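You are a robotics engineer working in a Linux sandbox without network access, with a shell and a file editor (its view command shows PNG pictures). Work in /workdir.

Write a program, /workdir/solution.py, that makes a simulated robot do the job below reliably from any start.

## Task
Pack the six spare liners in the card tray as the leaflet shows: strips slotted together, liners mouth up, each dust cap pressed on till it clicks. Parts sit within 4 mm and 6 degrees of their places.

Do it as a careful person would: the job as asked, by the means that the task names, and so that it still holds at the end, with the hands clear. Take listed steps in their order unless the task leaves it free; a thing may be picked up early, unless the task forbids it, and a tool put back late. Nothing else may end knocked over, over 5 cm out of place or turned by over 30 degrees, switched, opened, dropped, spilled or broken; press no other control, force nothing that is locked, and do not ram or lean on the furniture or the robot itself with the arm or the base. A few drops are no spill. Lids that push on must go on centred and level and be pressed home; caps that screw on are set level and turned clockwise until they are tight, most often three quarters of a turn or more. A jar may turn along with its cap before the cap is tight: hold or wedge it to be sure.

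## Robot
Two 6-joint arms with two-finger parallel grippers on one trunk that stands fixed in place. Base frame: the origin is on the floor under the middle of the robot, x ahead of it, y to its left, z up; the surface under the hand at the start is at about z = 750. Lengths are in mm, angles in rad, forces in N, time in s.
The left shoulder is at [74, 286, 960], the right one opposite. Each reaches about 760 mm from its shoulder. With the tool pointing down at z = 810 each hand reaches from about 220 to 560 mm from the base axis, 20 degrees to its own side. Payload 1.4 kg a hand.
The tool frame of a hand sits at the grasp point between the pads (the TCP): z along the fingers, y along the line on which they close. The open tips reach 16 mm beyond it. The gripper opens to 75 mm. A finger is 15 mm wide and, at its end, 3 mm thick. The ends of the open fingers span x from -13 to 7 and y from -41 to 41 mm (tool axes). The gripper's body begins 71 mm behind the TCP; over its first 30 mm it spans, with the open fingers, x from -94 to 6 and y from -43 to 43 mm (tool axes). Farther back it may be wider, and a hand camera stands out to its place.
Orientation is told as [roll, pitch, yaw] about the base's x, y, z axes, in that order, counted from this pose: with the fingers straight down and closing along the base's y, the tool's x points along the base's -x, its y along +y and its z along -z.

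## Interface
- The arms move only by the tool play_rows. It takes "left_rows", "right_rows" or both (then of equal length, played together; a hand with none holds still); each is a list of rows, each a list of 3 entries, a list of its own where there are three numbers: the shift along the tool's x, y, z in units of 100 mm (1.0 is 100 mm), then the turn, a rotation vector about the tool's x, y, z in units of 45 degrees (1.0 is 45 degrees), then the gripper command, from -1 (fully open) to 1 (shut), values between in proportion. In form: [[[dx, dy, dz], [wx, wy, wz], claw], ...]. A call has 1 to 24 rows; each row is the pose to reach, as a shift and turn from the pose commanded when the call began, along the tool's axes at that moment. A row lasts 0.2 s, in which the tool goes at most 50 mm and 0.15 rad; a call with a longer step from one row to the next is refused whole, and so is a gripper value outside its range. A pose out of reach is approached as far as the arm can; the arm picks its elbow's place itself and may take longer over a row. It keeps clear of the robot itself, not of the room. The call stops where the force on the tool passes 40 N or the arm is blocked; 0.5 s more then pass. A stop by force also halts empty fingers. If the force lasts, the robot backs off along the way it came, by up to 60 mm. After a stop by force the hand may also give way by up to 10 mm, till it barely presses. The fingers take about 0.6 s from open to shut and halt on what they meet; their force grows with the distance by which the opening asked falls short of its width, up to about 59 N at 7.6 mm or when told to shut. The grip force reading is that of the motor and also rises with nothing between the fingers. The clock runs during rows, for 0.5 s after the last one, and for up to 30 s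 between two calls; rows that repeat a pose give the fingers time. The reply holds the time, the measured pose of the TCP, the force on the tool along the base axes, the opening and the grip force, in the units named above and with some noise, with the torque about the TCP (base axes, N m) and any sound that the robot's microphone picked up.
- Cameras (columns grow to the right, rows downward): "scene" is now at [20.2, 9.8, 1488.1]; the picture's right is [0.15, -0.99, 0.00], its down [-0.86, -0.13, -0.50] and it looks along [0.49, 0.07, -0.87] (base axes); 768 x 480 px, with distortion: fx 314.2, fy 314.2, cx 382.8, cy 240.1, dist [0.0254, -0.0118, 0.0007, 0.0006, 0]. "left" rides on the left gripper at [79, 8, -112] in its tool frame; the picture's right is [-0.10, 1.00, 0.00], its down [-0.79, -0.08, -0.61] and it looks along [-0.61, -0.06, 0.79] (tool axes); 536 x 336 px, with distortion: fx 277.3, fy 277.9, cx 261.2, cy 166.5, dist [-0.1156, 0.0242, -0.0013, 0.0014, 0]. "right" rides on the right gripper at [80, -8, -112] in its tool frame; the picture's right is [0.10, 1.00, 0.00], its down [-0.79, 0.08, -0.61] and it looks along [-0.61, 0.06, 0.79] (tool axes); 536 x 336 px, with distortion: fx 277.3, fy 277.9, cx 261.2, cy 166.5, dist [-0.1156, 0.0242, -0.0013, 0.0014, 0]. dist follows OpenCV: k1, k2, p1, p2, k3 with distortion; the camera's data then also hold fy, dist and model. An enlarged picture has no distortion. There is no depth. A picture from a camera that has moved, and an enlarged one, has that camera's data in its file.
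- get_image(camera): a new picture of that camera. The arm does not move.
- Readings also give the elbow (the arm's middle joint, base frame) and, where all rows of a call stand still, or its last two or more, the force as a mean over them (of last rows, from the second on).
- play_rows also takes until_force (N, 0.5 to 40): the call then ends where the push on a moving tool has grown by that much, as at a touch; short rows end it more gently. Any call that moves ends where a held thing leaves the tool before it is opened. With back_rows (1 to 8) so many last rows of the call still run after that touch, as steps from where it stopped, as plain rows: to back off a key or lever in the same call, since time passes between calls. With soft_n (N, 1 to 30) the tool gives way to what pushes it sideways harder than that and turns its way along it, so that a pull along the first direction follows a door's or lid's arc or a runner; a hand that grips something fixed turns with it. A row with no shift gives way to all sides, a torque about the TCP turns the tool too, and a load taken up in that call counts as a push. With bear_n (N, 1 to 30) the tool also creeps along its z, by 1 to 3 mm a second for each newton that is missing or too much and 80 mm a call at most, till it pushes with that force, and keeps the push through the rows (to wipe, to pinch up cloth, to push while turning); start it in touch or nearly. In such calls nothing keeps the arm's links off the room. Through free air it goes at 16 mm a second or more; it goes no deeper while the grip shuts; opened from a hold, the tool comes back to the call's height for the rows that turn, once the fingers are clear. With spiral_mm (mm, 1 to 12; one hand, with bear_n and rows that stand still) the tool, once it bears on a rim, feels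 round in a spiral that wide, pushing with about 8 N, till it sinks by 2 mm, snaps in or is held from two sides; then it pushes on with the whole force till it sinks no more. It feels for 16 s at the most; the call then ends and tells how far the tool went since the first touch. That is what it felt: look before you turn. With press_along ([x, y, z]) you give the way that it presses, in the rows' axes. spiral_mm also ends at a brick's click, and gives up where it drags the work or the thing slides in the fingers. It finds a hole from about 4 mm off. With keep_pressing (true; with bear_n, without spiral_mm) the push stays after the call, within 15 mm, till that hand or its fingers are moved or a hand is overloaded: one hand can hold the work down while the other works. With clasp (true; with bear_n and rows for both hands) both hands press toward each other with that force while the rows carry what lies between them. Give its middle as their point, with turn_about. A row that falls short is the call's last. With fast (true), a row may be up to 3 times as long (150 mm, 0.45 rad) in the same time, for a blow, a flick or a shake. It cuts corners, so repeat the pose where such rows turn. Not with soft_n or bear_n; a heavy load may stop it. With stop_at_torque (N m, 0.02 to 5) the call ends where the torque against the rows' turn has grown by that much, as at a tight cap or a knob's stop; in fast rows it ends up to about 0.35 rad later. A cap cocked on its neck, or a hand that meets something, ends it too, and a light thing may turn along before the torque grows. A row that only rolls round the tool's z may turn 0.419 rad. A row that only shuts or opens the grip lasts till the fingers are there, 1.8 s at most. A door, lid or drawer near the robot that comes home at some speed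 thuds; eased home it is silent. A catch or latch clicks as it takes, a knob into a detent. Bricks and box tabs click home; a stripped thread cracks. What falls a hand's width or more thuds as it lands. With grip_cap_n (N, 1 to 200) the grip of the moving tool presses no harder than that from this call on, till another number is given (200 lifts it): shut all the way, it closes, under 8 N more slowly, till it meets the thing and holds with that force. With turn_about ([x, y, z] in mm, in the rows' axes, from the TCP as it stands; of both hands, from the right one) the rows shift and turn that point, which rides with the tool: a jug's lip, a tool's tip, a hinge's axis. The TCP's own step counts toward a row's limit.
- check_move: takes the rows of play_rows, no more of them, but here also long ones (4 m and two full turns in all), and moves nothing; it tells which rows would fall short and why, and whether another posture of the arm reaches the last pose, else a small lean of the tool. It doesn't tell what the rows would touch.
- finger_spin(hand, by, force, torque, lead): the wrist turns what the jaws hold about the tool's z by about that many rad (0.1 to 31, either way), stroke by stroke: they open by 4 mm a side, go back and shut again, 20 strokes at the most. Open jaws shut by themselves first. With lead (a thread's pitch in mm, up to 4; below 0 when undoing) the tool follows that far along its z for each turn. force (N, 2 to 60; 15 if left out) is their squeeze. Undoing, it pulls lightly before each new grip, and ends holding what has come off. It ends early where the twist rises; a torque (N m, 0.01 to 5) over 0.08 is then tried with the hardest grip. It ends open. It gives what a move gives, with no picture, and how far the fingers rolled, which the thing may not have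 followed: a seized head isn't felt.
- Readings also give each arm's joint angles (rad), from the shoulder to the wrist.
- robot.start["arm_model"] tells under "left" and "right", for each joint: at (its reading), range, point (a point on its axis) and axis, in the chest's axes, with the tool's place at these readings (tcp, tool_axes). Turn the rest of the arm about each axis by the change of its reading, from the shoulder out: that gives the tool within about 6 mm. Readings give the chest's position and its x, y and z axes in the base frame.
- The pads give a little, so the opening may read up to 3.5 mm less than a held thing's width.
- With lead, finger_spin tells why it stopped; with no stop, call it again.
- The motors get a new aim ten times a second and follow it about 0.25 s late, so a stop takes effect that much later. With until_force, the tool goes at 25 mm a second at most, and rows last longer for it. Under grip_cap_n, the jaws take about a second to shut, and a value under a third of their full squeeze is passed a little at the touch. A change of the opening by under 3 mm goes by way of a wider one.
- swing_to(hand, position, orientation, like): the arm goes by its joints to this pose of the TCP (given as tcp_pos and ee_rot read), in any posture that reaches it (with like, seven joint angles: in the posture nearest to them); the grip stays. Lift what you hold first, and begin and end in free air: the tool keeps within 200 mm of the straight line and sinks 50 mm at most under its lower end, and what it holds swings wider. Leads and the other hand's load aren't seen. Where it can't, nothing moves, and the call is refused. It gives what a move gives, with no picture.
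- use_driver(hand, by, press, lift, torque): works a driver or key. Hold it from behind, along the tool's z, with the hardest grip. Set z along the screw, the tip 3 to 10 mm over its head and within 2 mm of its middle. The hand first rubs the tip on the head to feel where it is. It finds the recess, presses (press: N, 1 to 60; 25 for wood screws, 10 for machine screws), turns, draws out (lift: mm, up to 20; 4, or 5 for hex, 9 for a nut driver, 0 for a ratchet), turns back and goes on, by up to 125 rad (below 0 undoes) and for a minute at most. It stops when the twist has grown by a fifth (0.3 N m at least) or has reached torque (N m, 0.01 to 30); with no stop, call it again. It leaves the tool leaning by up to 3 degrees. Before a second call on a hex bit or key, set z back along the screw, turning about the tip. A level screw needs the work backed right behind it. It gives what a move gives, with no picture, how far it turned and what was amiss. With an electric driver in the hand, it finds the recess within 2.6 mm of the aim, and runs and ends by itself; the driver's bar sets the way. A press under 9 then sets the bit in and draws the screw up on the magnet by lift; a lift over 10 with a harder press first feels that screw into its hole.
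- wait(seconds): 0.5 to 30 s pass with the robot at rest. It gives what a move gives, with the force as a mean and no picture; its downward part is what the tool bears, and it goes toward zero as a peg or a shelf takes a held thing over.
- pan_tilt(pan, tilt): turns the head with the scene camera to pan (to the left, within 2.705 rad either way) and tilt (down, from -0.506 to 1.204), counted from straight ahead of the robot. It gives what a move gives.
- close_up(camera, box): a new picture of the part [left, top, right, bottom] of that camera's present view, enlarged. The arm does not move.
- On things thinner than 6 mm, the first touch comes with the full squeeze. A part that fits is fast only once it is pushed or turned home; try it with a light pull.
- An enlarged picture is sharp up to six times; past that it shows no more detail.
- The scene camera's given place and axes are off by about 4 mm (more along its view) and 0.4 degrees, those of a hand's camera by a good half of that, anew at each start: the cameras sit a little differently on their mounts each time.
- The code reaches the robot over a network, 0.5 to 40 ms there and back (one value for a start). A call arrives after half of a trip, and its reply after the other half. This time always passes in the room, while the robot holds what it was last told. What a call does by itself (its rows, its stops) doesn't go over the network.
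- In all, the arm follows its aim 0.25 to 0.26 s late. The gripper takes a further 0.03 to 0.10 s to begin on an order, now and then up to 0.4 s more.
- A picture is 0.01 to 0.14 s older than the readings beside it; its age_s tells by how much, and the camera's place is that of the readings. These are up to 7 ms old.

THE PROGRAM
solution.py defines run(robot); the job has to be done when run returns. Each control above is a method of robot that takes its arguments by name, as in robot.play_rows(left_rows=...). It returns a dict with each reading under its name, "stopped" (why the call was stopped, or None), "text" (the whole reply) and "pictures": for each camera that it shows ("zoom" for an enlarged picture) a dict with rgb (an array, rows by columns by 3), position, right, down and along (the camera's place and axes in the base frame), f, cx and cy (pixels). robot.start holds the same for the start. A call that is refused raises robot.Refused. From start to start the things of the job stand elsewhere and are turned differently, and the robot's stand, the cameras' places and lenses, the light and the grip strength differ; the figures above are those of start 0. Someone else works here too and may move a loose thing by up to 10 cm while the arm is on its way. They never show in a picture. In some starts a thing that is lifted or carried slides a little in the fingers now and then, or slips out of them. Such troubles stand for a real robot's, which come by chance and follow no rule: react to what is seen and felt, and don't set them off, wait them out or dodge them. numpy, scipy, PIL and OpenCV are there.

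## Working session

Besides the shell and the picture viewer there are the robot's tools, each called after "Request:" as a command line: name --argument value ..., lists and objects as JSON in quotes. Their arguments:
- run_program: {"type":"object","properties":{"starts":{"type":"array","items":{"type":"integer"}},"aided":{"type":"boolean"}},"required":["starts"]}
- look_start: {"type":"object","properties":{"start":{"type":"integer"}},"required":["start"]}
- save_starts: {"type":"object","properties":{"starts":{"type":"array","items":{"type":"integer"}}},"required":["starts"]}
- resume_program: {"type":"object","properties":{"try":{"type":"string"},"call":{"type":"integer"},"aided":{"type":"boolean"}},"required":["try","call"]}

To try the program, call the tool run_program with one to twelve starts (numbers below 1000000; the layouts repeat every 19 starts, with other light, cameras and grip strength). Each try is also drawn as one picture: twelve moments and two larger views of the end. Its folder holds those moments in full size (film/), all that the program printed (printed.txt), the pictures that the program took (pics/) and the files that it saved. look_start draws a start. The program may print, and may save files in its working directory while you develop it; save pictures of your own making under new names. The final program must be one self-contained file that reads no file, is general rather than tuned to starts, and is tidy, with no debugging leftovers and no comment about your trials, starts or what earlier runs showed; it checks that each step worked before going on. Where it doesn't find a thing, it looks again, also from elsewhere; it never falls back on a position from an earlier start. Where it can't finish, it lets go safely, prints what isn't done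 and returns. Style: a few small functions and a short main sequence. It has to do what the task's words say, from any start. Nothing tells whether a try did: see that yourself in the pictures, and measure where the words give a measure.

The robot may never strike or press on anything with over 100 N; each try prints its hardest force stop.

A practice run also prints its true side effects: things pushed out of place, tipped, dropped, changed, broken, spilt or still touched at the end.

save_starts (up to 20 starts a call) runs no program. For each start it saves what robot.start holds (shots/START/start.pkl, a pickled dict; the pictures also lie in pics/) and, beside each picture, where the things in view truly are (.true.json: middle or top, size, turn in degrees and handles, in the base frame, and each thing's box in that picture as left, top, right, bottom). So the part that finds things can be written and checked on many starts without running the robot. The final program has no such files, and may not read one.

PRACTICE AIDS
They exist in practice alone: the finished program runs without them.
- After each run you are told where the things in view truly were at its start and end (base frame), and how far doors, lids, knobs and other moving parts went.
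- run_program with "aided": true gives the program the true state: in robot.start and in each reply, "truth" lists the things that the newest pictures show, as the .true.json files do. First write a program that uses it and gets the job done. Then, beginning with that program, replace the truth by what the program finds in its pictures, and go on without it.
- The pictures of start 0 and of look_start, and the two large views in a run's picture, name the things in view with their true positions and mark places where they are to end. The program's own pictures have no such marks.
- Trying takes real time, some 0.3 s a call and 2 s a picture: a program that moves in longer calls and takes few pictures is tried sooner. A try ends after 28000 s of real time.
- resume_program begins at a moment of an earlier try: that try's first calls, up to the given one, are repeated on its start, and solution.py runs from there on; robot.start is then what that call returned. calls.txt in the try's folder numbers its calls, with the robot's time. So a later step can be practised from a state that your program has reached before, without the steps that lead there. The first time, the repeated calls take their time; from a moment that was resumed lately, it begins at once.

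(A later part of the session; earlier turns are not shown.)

```bash
cd /workdir && cat src/e_arm.py src/f_plan.py
```

```text
# ---------------------------------------------------------------- an arm

OPEN = 75.0
FRICTION = np.array([0.2, 0.7, 0.45, 0.35, 0.35, 0.38]) * DEG     # how far each joint trails its command
STIFFNESS = np.array([80, 80, 80, 10, 10, 10]) * 1e3             # N mm per rad
# What sets the true hand apart from its reading: the base's shift, the joints' offsets,
# their sag under weight and the camera's shift and turn on its mount.
USUAL_ERRORS = np.r_[np.zeros(9), np.full(6, 0.3 * DEG), np.zeros(6)]
ERROR_SIGMAS = np.r_[7, 7, 3, np.full(6, 1.8 * DEG), np.full(6, 0.3 * DEG), np.full(3, 2.0), np.full(3, 0.25 * DEG)]
MODEL_NOISE = spread(0.7, 0.7, 0.7, 0.2, 0.2, 0.2)
# The corners of what a hand's camera sees of its own hand.
FINGER = np.vstack([np.transpose(grid(*spans)) for spans in
                    (((-9, 9), (-2, 6), 18), ((-37, 9), (-2, 11), -15), ((-90, 9), (-2, 34), -71))])
PALM = np.transpose(grid((-95, 9), (-48, 48), (-62, -110)))


def hand_spheres(opening):
    """The fingers, gripper and camera as spheres (x, y, z, radius) in the tool's frame."""
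    spheres = [(x, y, -84, 19) for x in (-78, -44, -10) for y in (-28, 0, 28)]
    spheres += [(-44, 0, z, 33) for z in (-112, -140, -166)] + [(10, 0, -126, 22), (45, 0, -126, 22), (84, 0, -124, 24)]
    for z in (14, 6, -3, -14, -26, -40, -56):
        radius = np.interp(z, (-63, -15, 15), (12.5, 3.5, 1.5))
        back = np.interp(z, (-58, -38, 15), (-94, -55, -6))
        for x in np.linspace(back + radius, 6 - radius, int((6 - back) / (2 * radius + 6)) + 1):
            spheres += [(x, side * (opening / 2 + radius), z, radius) for side in (-1, 1)]
    return np.array(spheres)


def row_count(poses, stride):
    """How many rows lie between the first of these poses and each of them, at a stride in mm."""
    steps = inverse(poses[:-1]) @ poses[1:]
    turned = Rotation.from_matrix(steps[:, :3, :3]).magnitude()
    return np.r_[0, np.cumsum(np.maximum(length(origin(steps)), 330 * turned) / stride + 1e-9)]


class Arm:
    """Moves one arm along joint paths, making up for friction and for the error of its readings."""

    def __init__(self, robot, side):
        self.robot, self.side = robot, side
        outward = 1 if side == "left" else -1
        self.base = np.array([60, 300 * outward, 960.0])
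        self.parked = np.array([1.45 * outward, -0.25, -0.1, 1.2, 0, 0])
        self.read(robot.start)
        self.lead = np.zeros(6)          # command minus reading
        self.opening, self.held, self.clicked = OPEN, None, False
        picture = robot.start["pictures"][side]
        self.mount = inverse(joint_frames(self.base, self.joints)[-1]) @ camera_pose(picture)
        self.mount[:3, 3] = 79.5, 7.8 * outward, -112
        self.lens = View(picture, np.eye(4))
        self.errors, self.error_covariance, self.sightings = USUAL_ERRORS, np.diag(ERROR_SIGMAS ** 2), []

    def read(self, reply):
        value = lambda name: reply[f"{self.side}_{name}"]
        roll, pitch, yaw = value("ee_rot")
        self.joints = solve_joints(self.base, shift(value("tcp_pos")) @ turn(Z, yaw) @ turn(Y, pitch) @ turn(X, roll) @ DOWN)
        self.width, self.force = value("gripper_width"), np.array(value("force"))

    # ---- where the hand truly is

    def joint_errors(self, joints, errors):
        frames = joint_frames(self.base, np.nan_to_num(joints))
        weights = [(2, origin(frames[2])), (3, origin(frames[3])), (6, carry(frames[6], (-30, 0, -110)))]
        levers = [sum(at - origin(frames[i]) for last, at in weights if i < last) for i in range(6)]
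        torques = [(np.cross(Z, levers[i]) * (frames[i][..., :3, :3] @ JOINT_AXES[i])).sum(-1) / 100 for i in range(6)]
        return errors[..., 3:9] + errors[..., 9:15] * np.stack(torques, -1)

    def frames(self, joints, errors=None):
        errors = self.errors if errors is None else errors
        return joint_frames(self.base + errors[..., :3], joints + self.joint_errors(joints, errors))

    def camera(self, joints, errors):
        return self.frames(joints, errors)[-1] @ self.mount @ nudge(errors[..., 15:])

    @property
    def pose(self):
        return self.frames(self.joints)[-1]

    @property
    def load(self):
        """What it holds, where it now is."""
        return Thing(self.held.kind, self.pose @ self.held.pose)

    def joints_for(self, poses, margin=0.0):
        """The readings at which the tool truly has these poses; NaN where it can't."""
        true = solve_joints(self.base + self.errors[:3], poses)
        joints = true - self.joint_errors(true - self.errors[3:9], self.errors)
        inside = ((joints > JOINT_LOW + margin) & (joints < JOINT_HIGH - margin)).all(-1)
        return np.where(inside[..., None], joints, np.nan)

    def camera_slopes(self, joints, frame):
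        """How the errors shift and turn a frame that rides with the camera."""
        cameras = self.camera(joints, self.errors + np.vstack([0 * ERROR_SIGMAS, np.diag(ERROR_SIGMAS) * 1e-3]))
        return as_step(inverse(frame) @ cameras[1:] @ inverse(cameras[0]) @ frame).T / (ERROR_SIGMAS * 1e-3)

    def doubt(self, view, frame):
        """The covariance with which a frame may seem displaced in a view of this hand's camera."""
        slopes = self.camera_slopes(view.joints, frame)
        return slopes @ self.error_covariance @ slopes.T + transfer(MODEL_NOISE, inverse(frame) @ view.pose)

    def learn(self, view, fit, true_pose):
        """Fits the errors anew, with one more sighting of a thing whose pose is known."""
        noise = np.linalg.inv(fit.information + np.eye(6) * 1e-4) + transfer(MODEL_NOISE, inverse(fit.pose) @ view.pose)
        self.sightings.append((view.joints, inverse(view.pose) @ fit.pose, true_pose, np.linalg.inv(noise)))
        for _ in range(4):
            information = np.diag(ERROR_SIGMAS ** -2.0)
            pull = information @ (USUAL_ERRORS - self.errors)
            for joints, seen, true, weight in self.sightings:
                seeming = self.camera(joints, self.errors) @ seen
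                slopes, miss = self.camera_slopes(joints, seeming), as_step(inverse(seeming) @ true)
                information, pull = information + slopes.T @ weight @ slopes, pull + slopes.T @ weight @ miss
            self.error_covariance = np.linalg.inv(information)
            self.errors = self.errors + self.error_covariance @ pull

    def look(self, points=None):
        """A view from the hand's camera, enlarged around the points if there are any."""
        seen = None if points is None else carry(inverse(self.camera(self.joints, self.errors)), points)
        picture = self.robot.close_up(camera=self.side, box=self.lens.box_around(seen))["pictures"]["zoom"]
        view = View(picture, self.camera(self.joints, self.errors))
        view.joints, view.tool = self.joints, self.pose
        finger = FINGER + Y * self.width / 2
        for corners in (finger, finger * [1, -1, 1], PALM):
            cv2.fillConvexPoly(view.blind, cv2.convexHull(view.project(carry(view.tool, corners)).astype(np.int32)), 1)
        return view

    # ---- moving

    def play(self, commands, **options):
        """Plays rows that end at these commanded joint angles."""
        poses = joint_frames(self.base, np.vstack([self.joints + self.lead, commands]))[-1]
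        steps = as_step(inverse(poses[0]) @ poses[1:])
        rows = [[(step[:3] / 100).tolist(), (step[3:] / (45 * DEG)).tolist(), 1 - 2 * self.opening / OPEN] for step in steps]
        reply = self.robot.play_rows(**{f"{self.side}_rows": rows}, **options)
        self.read(reply)
        self.lead = np.zeros(6) if reply["stopped"] else commands[-1] - self.joints
        self.clicked |= any(sound in reply["text"].partition("heard:")[2] for sound in ("snap", "click"))
        if reply["stopped"]:
            raise Trouble(f"the {self.side} arm {reply['stopped']}")

    def drive(self, stops, touching):
        """Plays a row for each of these joint angles, with the command as far ahead as friction holds the joint back."""
        leads = [np.clip(self.lead, -FRICTION, FRICTION)]
        for move in np.diff(np.vstack([self.joints, stops]), axis=0):
            leads.append(np.clip(leads[-1] + 1.5 * move, -FRICTION, FRICTION))
        for commands in np.array_split(stops + leads[1:], (len(stops) + 23) // 24):
            self.play(commands)
        if not touching:
            self.lead = np.where(np.abs(leads[-1]) < FRICTION, np.clip(self.lead, -FRICTION, FRICTION), leads[-1])

    def follow(self, path, stride=36.0, touching=False):
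        """Goes through joint angles, easing in and out."""
        path = np.vstack([self.joints, path])
        path = np.vstack([np.linspace(a, b, 2 + int(np.abs(b - a).max() / 0.02)) for a, b in zip(path, path[1:])])
        along = row_count(joint_frames(self.base, path)[-1], stride)
        ramp = np.arange(1, int(along[-1] + min(along[-1], 2)) + 3)
        pace = np.cumsum(np.minimum(np.minimum(ramp, ramp[::-1]), 3))
        self.drive(np.stack([np.interp(pace / pace[-1] * along[-1], along, column) for column in path.T], -1), touching)

    def reach(self, poses):
        joints = self.joints_for(poses)
        if np.isnan(joints).any():
            raise Trouble(f"a pose is out of the {self.side} arm's reach")
        return joints

    def line_to(self, pose, stride=20.0, touching=False):
        self.follow(self.reach(between(self.pose, pose, np.linspace(0.25, 1, 4))), stride, touching)

    def settle(self, pose, tolerance=1.5, tries=5):
        """Corrects what friction left over, in free air."""
        for _ in range(tries):
            miss = as_step(inverse(pose) @ self.pose)
            if length(miss[:3]) < tolerance and length(miss[3:]) < tolerance / 120:
                return
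            self.follow([0.3 * self.joints + 0.7 * self.reach(pose)])

    def slopes(self, point):
        """How a point that rides with the tool moves with each joint."""
        frames = joint_frames(self.base, self.joints)
        return np.array([np.cross(frame[:3, :3] @ axis, carry(frames[-1], point) - origin(frame))
                         for frame, axis in zip(frames, JOINT_AXES)]).T

    def rub(self, point, pivot, stroke, sink):
        """Rubs a point of what it holds to and fro with the light joints, while the shoulder leans on it by sink mm."""
        slopes = self.slopes(point)
        task = np.vstack([slopes, 0.25 * self.slopes(pivot), np.diag([30, 900, 900, 30, 30, 20])])
        move = np.linalg.lstsq(task, np.r_[stroke, np.zeros(9)], rcond=None)[0]
        lead = np.array([0, FRICTION[1] - sink / slopes[2, 1], 0.5 * FRICTION[2], 0, 0, 0])
        rows = np.arange(1, 25)[:, None]
        easing, shares = np.minimum(rows / 3, 1), np.interp(rows, (1, 6, 16, 23, 24), (0, 1, -1, 0.3, 0))
        self.play(self.joints + self.lead + easing * (lead - self.lead) + shares * move)

    def press(self, point, force):
        """Bends the soft joints by just so much that a point riding with the tool presses down with this force."""
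        lead = self.slopes(point).T @ (-force * Z) / STIFFNESS
        self.play(self.joints + np.linspace(self.lead, lead + np.clip(lead, -FRICTION, FRICTION), 6)[1:])

    def grip(self, opening, force=200):
        self.opening = float(opening)
        self.play(np.tile(self.joints + self.lead, (4, 1)), grip_cap_n=force)


# ---------------------------------------------------------------- keeping clear

# The links as spheres: the joint that carries each, its place in that joint's frame, its radius.
LINK_SPHERES = [(1, (0, 0, 170), 42), (2, (0, 0, 0), 50), (2, (65, 0, 60), 40), (2, (125, 0, 60), 38),
                (2, (185, 0, 60), 38), (3, (0, 0, 0), 45), (3, (74, 0, 55), 42)]
FAR = 60.0


def room_around(centres, radii, things):
    """For each set of spheres, its least distance from the things, up to FAR."""
    room = np.full(centres.shape[:-1], FAR)
    for thing in things:
        near = np.ones(room.shape, bool)
        if thing.kind in PROFILES:
            near = np.abs(centres - origin(thing.pose)).max(-1) < PROFILES[thing.kind][-1, 0] + 30 + radii + FAR
        room[near] = np.minimum(room[near], thing.distance(centres[near]) - np.broadcast_to(radii, room.shape)[near])
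    return room.min(-1)


def arm_spheres(arm, joints, opening, held=None):
    frames = arm.frames(joints)
    hand = np.vstack([hand_spheres(opening)] + ([held.spheres()] if held else []))
    links = np.stack([carry(frames[joint], at) for joint, at, _ in LINK_SPHERES], -2)
    return np.concatenate([carry(frames[-1], hand[:, :3]), links], -2), np.r_[hand[:, 3], [r for _, _, r in LINK_SPHERES]]


def clearance(arm, joints, things, opening, held=None):
    """The least room around the arm at each row of joint angles; far below zero where it can't get there."""
    valid = ~np.isnan(joints[..., 0])
    room = np.full(valid.shape, -99.0)
    if valid.any():
        centres, radii = arm_spheres(arm, joints[valid], opening, held)
        above_bench = centres[..., 2] - radii - BENCH
        above_bench[(radii < 10) & (above_bench > 0)] = FAR       # the fingers may come close
        room[valid] = np.minimum(room_around(centres, radii, things), above_bench.min(-1))
    return room


def plan_route(arm, goal, things):
    """Joint angles to pass on the way to the goal: the shortest of many routes that keeps well clear."""
    random = np.random.default_rng(0)
    ends = np.array([arm.joints, goal])
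    end_room = clearance(arm, ends, things, arm.width, arm.held)
    end_places = origin(arm.frames(ends)[-1])
    for wanted, scatter in ((45, 0.0), (45, 0.2), (25, 0.3), (10, 0.5)):
        heights = random.uniform(0, 1, (60, 2, 1)) ** 2
        heights[0] = 0
        raised = ends + heights * [0, -0.7, 0, 0.2, 0, 0] + random.normal(0, scatter, (60, 2, 6))
        raised[..., 1] = np.maximum(raised[..., 1], min(-0.6, *ends[:, 1]))
        corners = np.insert(np.tile(ends, (60, 1, 1)), [1, 1], np.clip(raised, JOINT_LOW + 0.03, JOINT_HIGH - 0.03), 1)
        routes = np.concatenate([np.linspace(corners[:, i], corners[:, i + 1], count, axis=1) for i, count in enumerate((10, 36, 10))], 1)
        places = origin(arm.frames(routes)[-1])
        for i in np.argsort(length(np.diff(places, axis=1)).sum(1)):
            needed = np.minimum(wanted, (end_room - 1 + 0.12 * length(places[i, :, None] - end_places)).min(1))
            high_enough = places[i, :, 2].min() > min(BENCH + 130, end_places[:, 2].min() - 3)
            if high_enough and (clearance(arm, routes[i], things, arm.width, arm.held) >= needed).all():
                return corners[i, 1:]
    raise Trouble(f"no clear route for the {arm.side} arm")


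def viewpoints(arm, target, things, count):
    """Postures, as unlike one another as can be, from which the hand's camera faces a point."""
    azimuth, slant, roll, distance = grid(np.arange(-90, 91, 15) * DEG, np.arange(10, 56, 15) * DEG,
                                          np.arange(-75, 76, 25) * DEG, (290, 350))
    cameras = (shift(target) @ turn(Z, heading(target - arm.base) + azimuth) @ turn(Y, np.pi - slant)
               @ shift(0, 0, -distance) @ turn(Z, np.pi / 2 + roll) @ turn(X, -12 * DEG))
    joints = arm.joints_for(cameras @ inverse(arm.mount), 0.12)
    joints = joints[(clearance(arm, joints, things, OPEN) > 45) & (origin(cameras @ inverse(arm.mount))[:, 2] > BENCH + 150)]
    if not len(joints):
        return []
    chosen = [joints[length(joints - joints.mean(0)).argmin()]]
    while len(chosen) < count:
        unlike = length((joints[:, None] - chosen) * [2, 2, 2, 1.5, 1, 0.5]).min(1)
        chosen.append(joints[unlike.argmax()])
    return chosen


# ---------------------------------------------------------------- choosing grips

# The opening to pick a thing with and to let go with, the width it reads when held, how far
# the hand stands back before and after, how high it lifts and from how high it comes down.
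Handling = collections.namedtuple("Handling", "opening release width back lift drop")
HANDLING = {"long strip": Handling(30, 20, 3, 60, 30, 95), "short strip": Handling(30, 20, 3, 60, 30, 95),
            "liner": Handling(75, 63, 55.5, 90, 40, 88), "cap": Handling(66, 50, 38.5, 50, 25, 40),
            "tray": Handling(34, 26, 7, 55, 0, 0)}
SPINS = np.arange(-180, 180, 15) * DEG

# Ways to hold a thing: the tool's pose in its frame on closing and once it hangs free, and the cost of each.
Grips = collections.namedtuple("Grips", "closing holding cost")
Carry = collections.namedtuple("Carry", "cost arm thing closing holding place", defaults=(None,) * 5)
NO_CARRY = Carry(np.inf)


def strip_grips(strip):
    """The fingers may meet a far strip at a slant; it swings into line with them as it leaves the rails."""
    spots = (0, -CELL, CELL) if strip.kind == "long strip" else (-30, 30)
    along, flip, pitch, slant = grid(spots, (0, np.pi), np.arange(-55, 31, 5) * DEG, np.arange(-24, 25, 4) * DEG)
    hinge = shift(along, 0, STRIP_HEIGHT - 10 + 10 * np.abs(slant))
    tool = shift(0, 0, 3 + 10 * np.abs(slant)) @ turn(Z, flip) @ turn(Y, pitch) @ DOWN
    cost = 12 * np.abs(slant) + 3 * (pitch + 20 * DEG) ** 2 + np.abs(along) / 40
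    return Grips(hinge @ turn(X, slant) @ tool, hinge @ tool, cost)


def round_grips(height, spin, pitch, depth, cost):
    """Grips across a round thing, which touch it depth mm beyond the tool's point."""
    tool = shift(0, 0, height) @ turn(Z, spin) @ turn(Y, pitch) @ DOWN @ shift(0, 0, -depth)
    return Grips(tool, tool, cost)


def liner_grips(liner):
    if tilt(liner.pose) < 10 * DEG:
        spin, pitch = grid(SPINS, np.arange(-55, 1, 5) * DEG)
        return round_grips(80, spin, pitch, 6, (pitch + 15 * DEG) ** 2)
    height, side, roll, pitch = grid((45, 78), (0, np.pi), np.arange(-20, 21, 10) * DEG, np.arange(-145, 146, 10) * DEG)
    return round_grips(height, side + roll, pitch, 4, np.abs(roll) + 0.3 * np.abs(pitch))


def cap_grips(cap):
    spin, pitch = grid(SPINS, np.arange(-50, 6, 5) * DEG)
    return round_grips(9, spin, pitch, 11, 3 * (pitch + 12 * DEG) ** 2)


def tray_grips(tray):
    walls = np.array([shift(x, 67.5, 53) for x in (-CELL, 0, CELL)] + [shift(100, y, 53) @ turn(Z, 90 * DEG) for y in (-32, 32)])
    side, wall, flip, pitch = grid((0, np.pi), range(len(walls)), (0, np.pi), np.arange(-50, 21, 10) * DEG)
    tool = turn(Z, side) @ walls[wall] @ turn(Z, flip) @ turn(Y, pitch) @ DOWN
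    return Grips(tool, tool, pitch ** 2)


GRIPS = {"long strip": strip_grips, "short strip": strip_grips, "liner": liner_grips, "cap": cap_grips, "tray": tray_grips}


def strain(joints):
    """A cost that grows toward the joints' limits; infinite beyond them."""
    spare = np.minimum(joints - JOINT_LOW, JOINT_HIGH - joints)
    return np.nan_to_num((8 * np.maximum([0.3, 0.3, 0.55, 0.25, 0.25, 0.25] - spare, 0) ** 2).sum(-1), nan=np.inf)


def crowding(room, wanted):
    return np.where(room > 0.3 * wanted, 4 * np.maximum(1 - room / wanted, 0) ** 2, np.inf)


def cheapest(carries):
    return min(carries, key=lambda plan: plan.cost, default=NO_CARRY)


def usable_grips(arm, thing, others):
    """The grips with which the arm can pick the thing up, or the one by which it already holds it."""
    if thing is arm.held:
        return Grips(inverse(thing.pose)[None], inverse(thing.pose)[None], np.zeros(1))
    way, grips = HANDLING[thing.kind], GRIPS[thing.kind](thing)
    picks = thing.pose @ grips.closing
    joints = arm.joints_for(np.array([picks, picks @ shift(0, 0, -way.back), shift(0, 0, way.lift) @ picks]), 0.04)
    cost = grips.cost + strain(joints).max(0)
    able = cost < np.inf
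    cost[able] += crowding(clearance(arm, joints[:, able], others, way.opening).min(0), 14)
    cost[able] += crowding(clearance(arm, joints[0, able], [thing], way.opening), 4)
    best = np.argsort(cost)[:min(200, (cost < np.inf).sum())]
    return Grips(grips.closing[best], grips.holding[best], cost[best])


def plan_carry(arm, thing, others, places, place_costs=0.0):
    """The cheapest way for an arm to take a thing to one of the places."""
    way, grips = HANDLING[thing.kind], usable_grips(arm, thing, others)
    grip, place = grid(range(len(grips.cost)), range(len(places)))
    if not len(grip):
        return NO_CARRY
    tools = places[place] @ grips.holding[grip]
    joints = arm.joints_for(np.array([tools, tools @ shift(0, 0, -way.back), shift(0, 0, way.drop) @ tools]), 0.06)
    cost = grips.cost[grip] + (place_costs + np.zeros(len(places)))[place] + strain(joints).max(0)
    order = np.argsort(cost)[:(cost < np.inf).sum()]
    best = NO_CARRY
    for batch in np.array_split(order, len(order) // 150 + 1):
        if not len(batch) or best.cost < cost[batch[0]] + 0.2:
            break
        total = cost[batch] + crowding(clearance(arm, joints[:, batch], others, way.release).min(0), 9)
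        i = batch[total.argmin()]
        best = cheapest([best, Carry(total.min(), arm, thing, grips.closing[grip[i]], grips.holding[grip[i]], places[place[i]])])
    return best
```

```bash
cd /workdir && cat src/g_cell.py src/h_handling.py
```

```text
# ---------------------------------------------------------------- the workplace

def note(*a, **k):
    pass


# Where the parts belong, in the tray's frame and in the leaflet's order.
CELLS = [shift(x * CELL, y * CELL / 2, CARD) for x in (-1, 0, 1) for y in (-1, 1)]
SEATS = {"long strip": [shift(0, 0, CARD)],
         "short strip": [shift(x * CELL / 2, 0, CARD) @ turn(Z, 90 * DEG) for x in (1, -1)],
         "liner": CELLS,
         "cap": [at @ shift(0, 0, LINER_HEIGHT - CAP_DEPTH) for at in CELLS]}
BOTH_WAYS = turn(Z, np.array([0, np.pi]))
WORK_AREA = np.array([(200, 680, 0), (280, 680, 125), (820, 680, 125), (190, -560, 0), (800, -450, 0)]) + BENCH * Z


class Cell:
    """The robot and what it knows of the things on the bench."""

    def __init__(self, robot):
        self.robot = robot
        self.arms = [Arm(robot, "left"), Arm(robot, "right")]
        self.head = self.tray = self.tray_home = self.holder = self.rack = None
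        self.fixed = [Thing("trunk", shift(0, 0, BENCH)), Thing("clutter", shift(800, -560, BENCH))]
        self.loose, self.packed = [], []       # packed things have their pose in the tray's frame

    @property
    def contents(self):
        return [Thing(thing.kind, self.tray.pose @ thing.pose) for thing in self.packed]

    def things(self, but=None):
        return [thing for thing in self.fixed + self.loose + [self.tray] + self.contents if thing is not but]

    def parts(self, kind):
        """The part of this kind that a hand holds, or else the loose ones."""
        held = [arm.held for arm in self.arms if arm.held and arm.held.kind == kind]
        return held or [thing for thing in self.loose if thing.kind == kind]

    def free_seats(self, kind):
        return [seat for seat in SEATS[kind] if not any(np.allclose(thing.pose, seat) for thing in self.packed)]

    # ---- moving about

    def park(self, arm):
        if np.abs(arm.joints - arm.parked).max() > 0.15:
            arm.follow(plan_route(arm, arm.parked, self.things()))

    def travel(self, arm, joints):
        """Parks the other arm and takes this one to a posture, the last stretch after a fresh reading."""
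        self.park(self.arms[arm is self.arms[0]])
        route = np.vstack([arm.joints, plan_route(arm, joints, self.things())])
        route = np.vstack([np.linspace(a, b, 30) for a, b in zip(route, route[1:])])
        remaining = row_count(arm.frames(route[::-1])[-1], 1.0)[::-1]
        if remaining[0] > 120:
            arm.follow(route[remaining > 40])
            route = route[remaining <= 40]
        arm.follow(route, 20)

    # ---- looking with the head

    def head_view(self, picture):
        """A view from the head, blind where the arms are."""
        view = View(picture, self.head.pose)
        for arm in self.arms:
            centres, radii = arm_spheres(arm, arm.joints, arm.width)
            for pixel, size in zip(view.project(centres), (radii + 7) * view.focal[0] / length(centres - view.eye)):
                cv2.circle(view.blind, tuple(pixel.astype(int).tolist()), int(size), 1, -1)
        return view

    def enlarge(self, box):
        return self.robot.close_up(camera="scene", box=[float(edge) for edge in box])["pictures"]["zoom"]

    def head_look(self, points):
        return self.head_view(self.enlarge(self.head.box_around(points)))

    def overview(self):
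        """The whole bench, joined from six enlarged pictures."""
        full = np.array(self.head.rgb.shape[1::-1])
        pixels = np.clip(self.head.project(WORK_AREA), 1, full - 1)
        size = full * (np.ptp(pixels, axis=0) / full / [3, 2]).max() * 1.06
        low, high = np.minimum(pixels.min(0), full - size - 1), np.maximum(pixels.max(0) - size, 0)
        corners = np.stack(grid(np.linspace(low[0], high[0], 3), (low[1], high[1])), -1)
        return mosaic([self.enlarge(np.r_[corner, corner + size]) for corner in corners])

    def first_survey(self):
        """Swings the arms aside and finds everything."""
        for arm in self.arms:
            arm.follow([np.r_[arm.joints[0], arm.parked[1:]], arm.parked])
        self.robot.pan_tilt(pan=0.12, tilt=0.95)
        picture = self.robot.get_image(camera="scene")["pictures"]["scene"]
        self.head = View(picture, camera_pose(picture))
        overview = self.overview()
        rough = find_fixture(self.head_view(overview), "tray")
        height = Fit(self.head_look(rough.hull(20)), rough, spread(8, 8, 10, 0.3, 0.3, 2)).pose[2, 3]
        self.head = View(picture, shift(0, 0, BENCH - height) @ self.head.pose)
        view = self.head_view(overview)
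        self.tray, self.holder, self.rack, leaflet = (find_fixture(view, kind) for kind in ("tray", "holder", "rack", "leaflet"))
        self.fixed += [self.holder, self.rack, leaflet]
        self.tray_home = self.tray.pose
        self.loose = [Thing(kind, self.holder.pose @ slot) for kind, slot in HOLDER_SLOTS]
        self.take_stock(view)

    def survey(self):
        """Parks the arms and finds the loose things anew."""
        for arm in self.arms:
            self.park(arm)
        view = self.head_view(self.overview())
        if not self.track_tray(view):
            self.tray.pose = self.tray_home = nearest_turn(find_fixture(view, "tray").pose, self.tray.pose)
        self.take_stock(view)

    def track_tray(self, view=None):
        """Follows a small shift of the tray; False if the head doesn't see it there."""
        view = view or self.head_look(self.tray.hull(30))
        others = self.things(but=self.tray) + [arm.load for arm in self.arms if arm.held]
        fit = widening_fit(view, self.tray, spread(5, 5, 0.3, 0.15, 0.15, 2.5), others)
        note("headtray", view, fit, self.tray, others)
        if fit.support < 0.6 or fit.count < 50:
            return False
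        self.tray.pose = levelled(fit.pose, BENCH)
        return True

    def take_stock(self, view):
        """Finds the liners and caps, and keeps in mind those that are now hidden."""
        before, self.loose = self.loose, [thing for thing in self.loose if thing.kind in STRIP_LENGTH]
        for liner in find_upright_liners(view, self.things()):
            lip = view.project(carry(liner.pose, LINER_HEIGHT * Z))
            raised = view.on_plane(lip, BENCH + PLATE + LINER_HEIGHT) - LINER_HEIGHT * Z
            if length(carry(self.rack.pose, RINGS + PLATE * Z) - raised).min() < 20:
                liner.pose = shift(raised)
            if length(origin(self.tray.pose @ np.array(CELLS)) - raised).min() > 35:
                self.loose.append(liner)
            self.packed += [Thing("liner", seat) for seat in self.free_seats("liner") if length(origin(self.tray.pose @ seat) - raised) < 12]
        self.loose += find_caps(view, self.things())
        self.loose += find_fallen_liners(view, self.things(), self.missing("liner"))
        hidden = view.covered(self.things(), 8)
        for thing in before:
            unseen = all(length(origin(other.pose - thing.pose)) > 30 for other in self.loose if other.kind == thing.kind)
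            if self.missing(thing.kind) > 0 and unseen and sample(hidden, view.project(thing.hull(0).mean(0))):
                self.loose.append(thing)
        note("stock", view, self)

    def missing(self, kind):
        known = self.loose + self.packed + [arm.held for arm in self.arms if arm.held]
        return len(SEATS[kind]) - sum(thing.kind == kind for thing in known)

    # ---- looking with the hands

    def calibrate(self, arm):
        """Learns the errors of an arm's readings from views of the tray."""
        for joints in viewpoints(arm, carry(self.tray.pose, 40 * Z), self.things(), 7):
            self.travel(arm, joints)
            view = arm.look()
            fit = widening_fit(view, self.tray, 2 * arm.doubt(view, self.tray.pose), self.things(but=self.tray))
            note("cal", view, fit, self.tray)
            if fit.support > 0.8 and fit.count > 100:
                arm.learn(view, fit, self.tray.pose)
        if len(arm.sightings) < 4:
            raise Trouble(f"the {arm.side} hand's camera did not find the tray")

    def see_tray(self, arm):
        """The tray's pose as this hand now sees it."""
        view, others = arm.look(), self.things(but=self.tray) + ([arm.load] if arm.held else [])
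        fit = widening_fit(view, self.tray, 2 * arm.doubt(view, self.tray.pose) + spread(3, 3, 1, 0.2, 0.2, 1.5), others)
        note("tray", view, fit, self.tray, others)
        if fit.support < 0.65 or fit.count < 40:
            raise Trouble("the tray is not where it was")
        self.tray.pose = levelled(fit.pose, BENCH)
        return fit.pose

    def see(self, arm, thing):
        """A thing's pose as this hand now sees it."""
        if thing is self.tray:
            return self.see_tray(arm)
        view = arm.look(None if thing.kind in STRIP_LENGTH else thing.hull(25))
        view = view.yellowness() if thing.kind == "cap" else view
        play = spread(5, 5, 1, 0.5, 0.1, 0.5) if tilt(thing.pose) < 10 * DEG else spread(2, 2, 2, 2, 0.5, 0)
        fit = Fit(view, thing, arm.doubt(view, thing.pose) + play, self.things(but=thing))
        note("see", view, fit, thing, self.things(but=thing))
        if fit.support < 0.5 or fit.count < 20:
            raise Trouble(f"a {thing.kind} is not where it was")
        return fit.pose

    def study(self, arm, liner):
        """Settles how a fallen liner lies, from several views of the hand."""
        middle, views = liner.hull(0).mean(0), []
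        for joints in viewpoints(arm, middle, self.things(), 3):
            self.travel(arm, joints)
            views.append(arm.look(liner.hull(50)))
        if views:
            pose, score = fit_fallen_liner(views, self.things(but=liner), middle)
            note("study", views, pose, score)
            if score < 0.6:
                raise Trouble("a fallen liner is not where it was")
            liner.pose = pose


def nearest_turn(pose, like):
    """The pose or its half turn, whichever is nearer to another."""
    return pose @ BOTH_WAYS[int(pose[:3, 0] @ like[:3, 0] < 0)]


# ---------------------------------------------------------------- choosing what to carry where

REGRIP = 2.0       # the cost of setting a thing down on the way


def stances(kind, pose):
    """All poses in which a part looks the same as in this one."""
    return pose @ (BOTH_WAYS if kind in STRIP_LENGTH else turn(Z, SPINS))


def direct_carry(cell, thing, place, others):
    arms = [arm for arm in cell.arms if arm.held is thing] or cell.arms
    return cheapest(plan_carry(arm, thing, others, stances(thing.kind, place)) for arm in arms)


def free_spots(others, radius, count):
    """Places on the bench that are well apart and have the most room around them, at least this radius."""
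    spots = np.stack(grid(np.arange(270, 540, 20), np.arange(-330, 540, 20), [BENCH]), -1)
    room = np.min([thing.distance(spots + 10 * Z) for thing in others], 0)
    order = np.argsort(length(spots[:, :2] - [370, 100]) / 8 - np.minimum(room, radius + 60))
    spots, chosen = spots[order[room[order] > radius]], []
    while len(spots) and len(chosen) < count:
        chosen.append(spots[0])
        spots = spots[length(spots - spots[0]) > 85]
    return chosen


def staged_carry(cell, thing, place, others):
    """The cheapest way to set a thing down on the bench where it can be gripped better."""
    arms = [arm for arm in cell.arms if arm.held is thing] or cell.arms
    stops = []
    for spot in free_spots(others, 50, 7):
        onward = direct_carry(cell, Thing(thing.kind, shift(spot)), place, others).cost
        stops += [(pose, REGRIP + onward) for pose in stances(thing.kind, shift(spot))]
    for spot, bearing in itertools.product(free_spots(others, 80, 4) if thing.kind == "liner" else [], SPINS[::2]):
        lying = Thing("liner", resting(spot[0], spot[1], bearing, np.pi / 2))
        grips = usable_grips(cell.arms[int(spot[1] < 0)], lying, others)
        stops.append((lying.pose, 2 * REGRIP + grips.cost[grips.holding[:, 2, 2] < -0.5].min(initial=np.inf)))
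    poses, costs = (np.array([stop[i] for stop in stops if stop[1] < np.inf]) for i in (0, 1))
    return cheapest(plan_carry(arm, thing, others, poses, costs) for arm in arms)


def choose_carry(cell, things, place):
    """The carry that best brings one of the things toward a place. Far liners go first, while the hand has room to lean."""
    def urgency(plan):
        return plan.cost - (origin(plan.thing.pose)[0] / 200 if plan.thing and plan.thing.kind == "liner" else 0)

    best = min((direct_carry(cell, thing, place, cell.things(but=thing)) for thing in things), key=urgency)
    if best.cost > REGRIP + 1 and things[0].kind not in STRIP_LENGTH:
        for thing in sorted(things, key=lambda thing: origin(thing.pose)[0]):
            staged = staged_carry(cell, thing, place, cell.things(but=thing))
            if staged.cost < np.inf:
                return cheapest([best, staged])
    return best


def plan_drag(cell, goal):
    """The cheapest way to slide the tray to a pose."""
    plans, others = [], cell.things(but=cell.tray)
    way = between(cell.tray.pose, goal, np.linspace(0.2, 1, 5))
    for arm in cell.arms:
        grips = usable_grips(arm, cell.tray, others)
        for grip, cost in zip(grips.closing, grips.cost):
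            joints = arm.joints_for(np.vstack([way @ grip, [goal @ grip @ shift(0, 0, -HANDLING["tray"].back)]]), 0.06)
            room = clearance(arm, joints, cell.fixed + cell.loose, HANDLING["tray"].release).min()
            plans.append(Carry(cost + strain(joints).max() + crowding(room, 20), arm, cell.tray, grip, grip, goal))
    return cheapest(plans)


def drag_for_strips(cell):
    """A drag of the tray to where the strips are much easier to put in, if there is one."""
    x, y, yaw = grid(np.arange(-120, 31, 15), np.arange(-135, 61, 15), np.arange(-30, 31, 10) * DEG)
    goals = shift(x, y, 0) @ cell.tray.pose @ turn(Z, yaw)
    effort = np.hypot(x, y) / 200 + np.abs(yaw) / 2
    cost = effort + 0.7 * (effort > 0)
    arm = cell.arms[int(cell.holder.pose[1, 3] < 0)]
    for strip in (thing for thing in cell.loose if thing.kind in STRIP_LENGTH):
        grips = usable_grips(arm, strip, cell.things(but=strip))
        holds, first = np.unique(grips.holding[:60].round(6), axis=0, return_index=True)
        for seat in SEATS[strip.kind]:
            tools = (goals @ seat)[:, None, None] @ BOTH_WAYS[:, None] @ holds
            joints = arm.joints_for(np.array([tools, shift(0, 0, HANDLING[strip.kind].drop) @ tools]), 0.06)
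            cost += (2 * strain(joints).max(0) + grips.cost[first]).min((1, 2), initial=50) / len(SEATS[strip.kind])
    rim, others = Thing("tray", np.eye(4)).spheres(), cell.fixed + cell.loose
    for i in np.argsort(cost):
        if effort[i] == 0:
            break
        way = carry(between(cell.tray.pose, goals[i], np.linspace(0, 1, 9)), rim[:, :3])
        rooms = np.array([room_around(way, rim[:, 3], [other]) for other in others])
        if (rooms >= np.minimum(rooms[:, :1] - 0.5, 12)).all():
            plan = plan_drag(cell, goals[i])
            if plan.cost < 3:
                return plan
    return NO_CARRY


# ---------------------------------------------------------------- picking up and letting go

def take_hold(cell, plan):
    """Goes to a thing, looks at it once more and shuts the fingers on it. Returns how far the hand was off its aim."""
    arm, thing, way = plan.arm, plan.thing, HANDLING[plan.thing.kind]
    arm.opening = OPEN
    cell.travel(arm, arm.reach(thing.pose @ plan.closing @ shift(0, 0, -way.back)))
    grasp = cell.see(arm, thing) @ plan.closing
    arm.opening = way.opening
    arm.line_to(grasp @ shift(0, 0, -0.7 * way.back))
    arm.line_to(grasp @ shift(0, 0, -0.4 * way.back), 8)
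    arm.line_to(grasp @ shift(0, 0, -7), 6)
    arm.line_to(grasp, 3)
    arm.settle(grasp, 2.0, 3)
    miss = nudge(as_step(inverse(grasp) @ arm.pose) * [1, 0, 1, 0, 1, 0])
    arm.grip(0, 200 if np.allclose(plan.closing, plan.holding, atol=0.1) else 6)
    note("gripped", arm.width, as_step(inverse(grasp) @ arm.pose)[:3])
    if not way.width * 0.85 - 2 < arm.width < way.width + 9:
        raise Trouble(f"the fingers did not close on the {thing.kind}")
    return miss


def pick_up(cell, plan):
    arm, way = plan.arm, HANDLING[plan.thing.kind]
    arm.held = Thing(plan.thing.kind, inverse(plan.holding @ take_hold(cell, plan)))
    cell.loose.remove(plan.thing)
    lifted = shift(0, 0, way.lift + 5) @ arm.pose
    for _ in range(3):
        arm.line_to(lifted, 5, touching=True)
        note("lifted", arm.width, origin(arm.pose - lifted), arm.force)
        if origin(lifted - arm.pose)[2] < 9:
            break
    arm.grip(0)
    if not still_holds(arm):
        raise Trouble(f"the {plan.thing.kind} slipped out of the fingers")


def still_holds(arm):
    return arm.held is not None and arm.width > HANDLING[arm.held.kind].width * 0.85 - 2


def check_hold(arm, view):
    """Learns how a liner or a cap sits in the fingers."""
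    if arm.held.kind == "cap":
        view = view.yellowness()
    fit = Fit(view, arm.load, transfer(spread(4, 2, 5, 1, 4, 1), inverse(arm.held.pose)))
    note("held", view, fit, arm.load)
    if not still_holds(arm) or fit.support < 0.5:
        raise Trouble(f"the {arm.held.kind} does not sit in the fingers as it did")
    arm.held.pose = inverse(view.tool) @ fit.pose


def let_go(arm, opening, back):
    """Takes the strain out of the arm, opens the fingers and draws them back."""
    arm.press(0 * Z, 0)
    arm.grip(opening)
    arm.held = None
    arm.line_to(arm.pose @ shift(0, 0, -back), 9)


def lower(cell, arm, place, depth):
    """Lowers what the hand holds onto a place, the last depth mm of the way slowly and straight down."""
    check_hold(arm, arm.look(arm.load.hull(8)))
    goal = place @ inverse(arm.held.pose)
    arm.line_to(shift(0, 0, depth) @ goal, 8)
    arm.settle(shift(0, 0, depth) @ goal, 2.0)
    arm.line_to(shift(0, 0, -3) @ goal, 6, touching=True)
    note("down", origin(arm.pose - goal), arm.force)
    if origin(arm.pose - goal)[2] > 3:
        arm.line_to(shift(0, 0, -3) @ goal, 3, touching=True)
        note("down", origin(arm.pose - goal), arm.force)
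    if origin(arm.pose - goal)[2] > 9:
        raise Trouble(f"the {arm.held.kind} does not go down to its place")


def set_down(cell, arm, place):
    """Sets what the hand holds on the bench."""
    kind, way = arm.held.kind, HANDLING[arm.held.kind]
    cell.travel(arm, arm.reach(shift(0, 0, 40) @ place @ inverse(arm.held.pose)))
    lower(cell, arm, place, 12)
    arm.press(origin(arm.held.pose), 2)
    cell.loose.append(Thing(kind, place))
    let_go(arm, way.opening, way.back)


def drag_tray(cell, plan):
    arm, way = plan.arm, HANDLING["tray"]
    take_hold(cell, plan)
    grip = inverse(cell.tray.pose) @ arm.pose
    try:
        for stride in (7, 3):
            arm.line_to(plan.place @ grip, stride, touching=True)
    finally:
        cell.tray.pose = levelled(arm.pose @ inverse(grip), BENCH)
    let_go(arm, way.release, way.back)
    cell.see_tray(arm)


# ---------------------------------------------------------------- the liners and their caps

def put_liner(cell, arm, seat):
    cell.travel(arm, arm.reach(cell.tray.pose @ shift(0, 0, HANDLING["liner"].drop) @ seat @ inverse(arm.held.pose)))
    cell.track_tray()
    lower(cell, arm, cell.tray.pose @ seat, STRIP_HEIGHT + 7)


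def see_lip(cell, arm, seat):
    """Holds the cap a little beyond its liner, so that the hand's camera sees both. Returns the cap's place."""
    place = cell.tray.pose @ seat
    tool = place @ inverse(arm.held.pose)
    beyond = unit(origin(place - tool @ arm.mount) * [1, 1, 0])
    cell.travel(arm, arm.reach(shift(14 * beyond + 44 * Z) @ tool))
    view = arm.look(np.vstack([arm.load.hull(6), Thing("cap", place).hull(12)]))
    check_hold(arm, view)
    liner = Thing("liner", place @ shift(0, 0, CAP_DEPTH - LINER_HEIGHT))
    fit = widening_fit(view, liner, arm.doubt(view, liner.pose) + spread(4, 4, 1.5, 0.5, 0.5, 0), [arm.load], lip_outline)
    note("lip", view, fit, liner, [arm.load])
    if fit.support < 0.6 or fit.count < 25:
        raise Trouble("a liner's lip is not in sight")
    return shift(carry(fit.pose, LINER_HEIGHT * Z) - carry(liner.pose, LINER_HEIGHT * Z)) @ place


def put_cap(cell, arm, seat):
    """Sets the cap on centred and level and presses it till it clicks."""
    arm.clicked = False
    for _ in range(4):
        goal = see_lip(cell, arm, seat) @ inverse(arm.held.pose)
        arm.line_to(shift(0, 0, CAP_DEPTH + 10) @ goal, 8)
        arm.settle(shift(0, 0, CAP_DEPTH + 4) @ goal, 1.2, 6)
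        note("hover", origin(arm.pose - goal))
        arm.line_to(goal, 2, touching=True)
        note("touch", origin(arm.pose - goal), arm.clicked)
        if arm.clicked or origin(arm.pose - goal)[2] < CAP_DEPTH - 1:
            arm.press(origin(arm.held.pose), 10)
            note("press", origin(arm.pose - goal), arm.clicked)
        if arm.clicked:
            return
        arm.line_to(shift(0, 0, 30) @ goal, 6, touching=True)
    raise Trouble("a cap does not click on")
```

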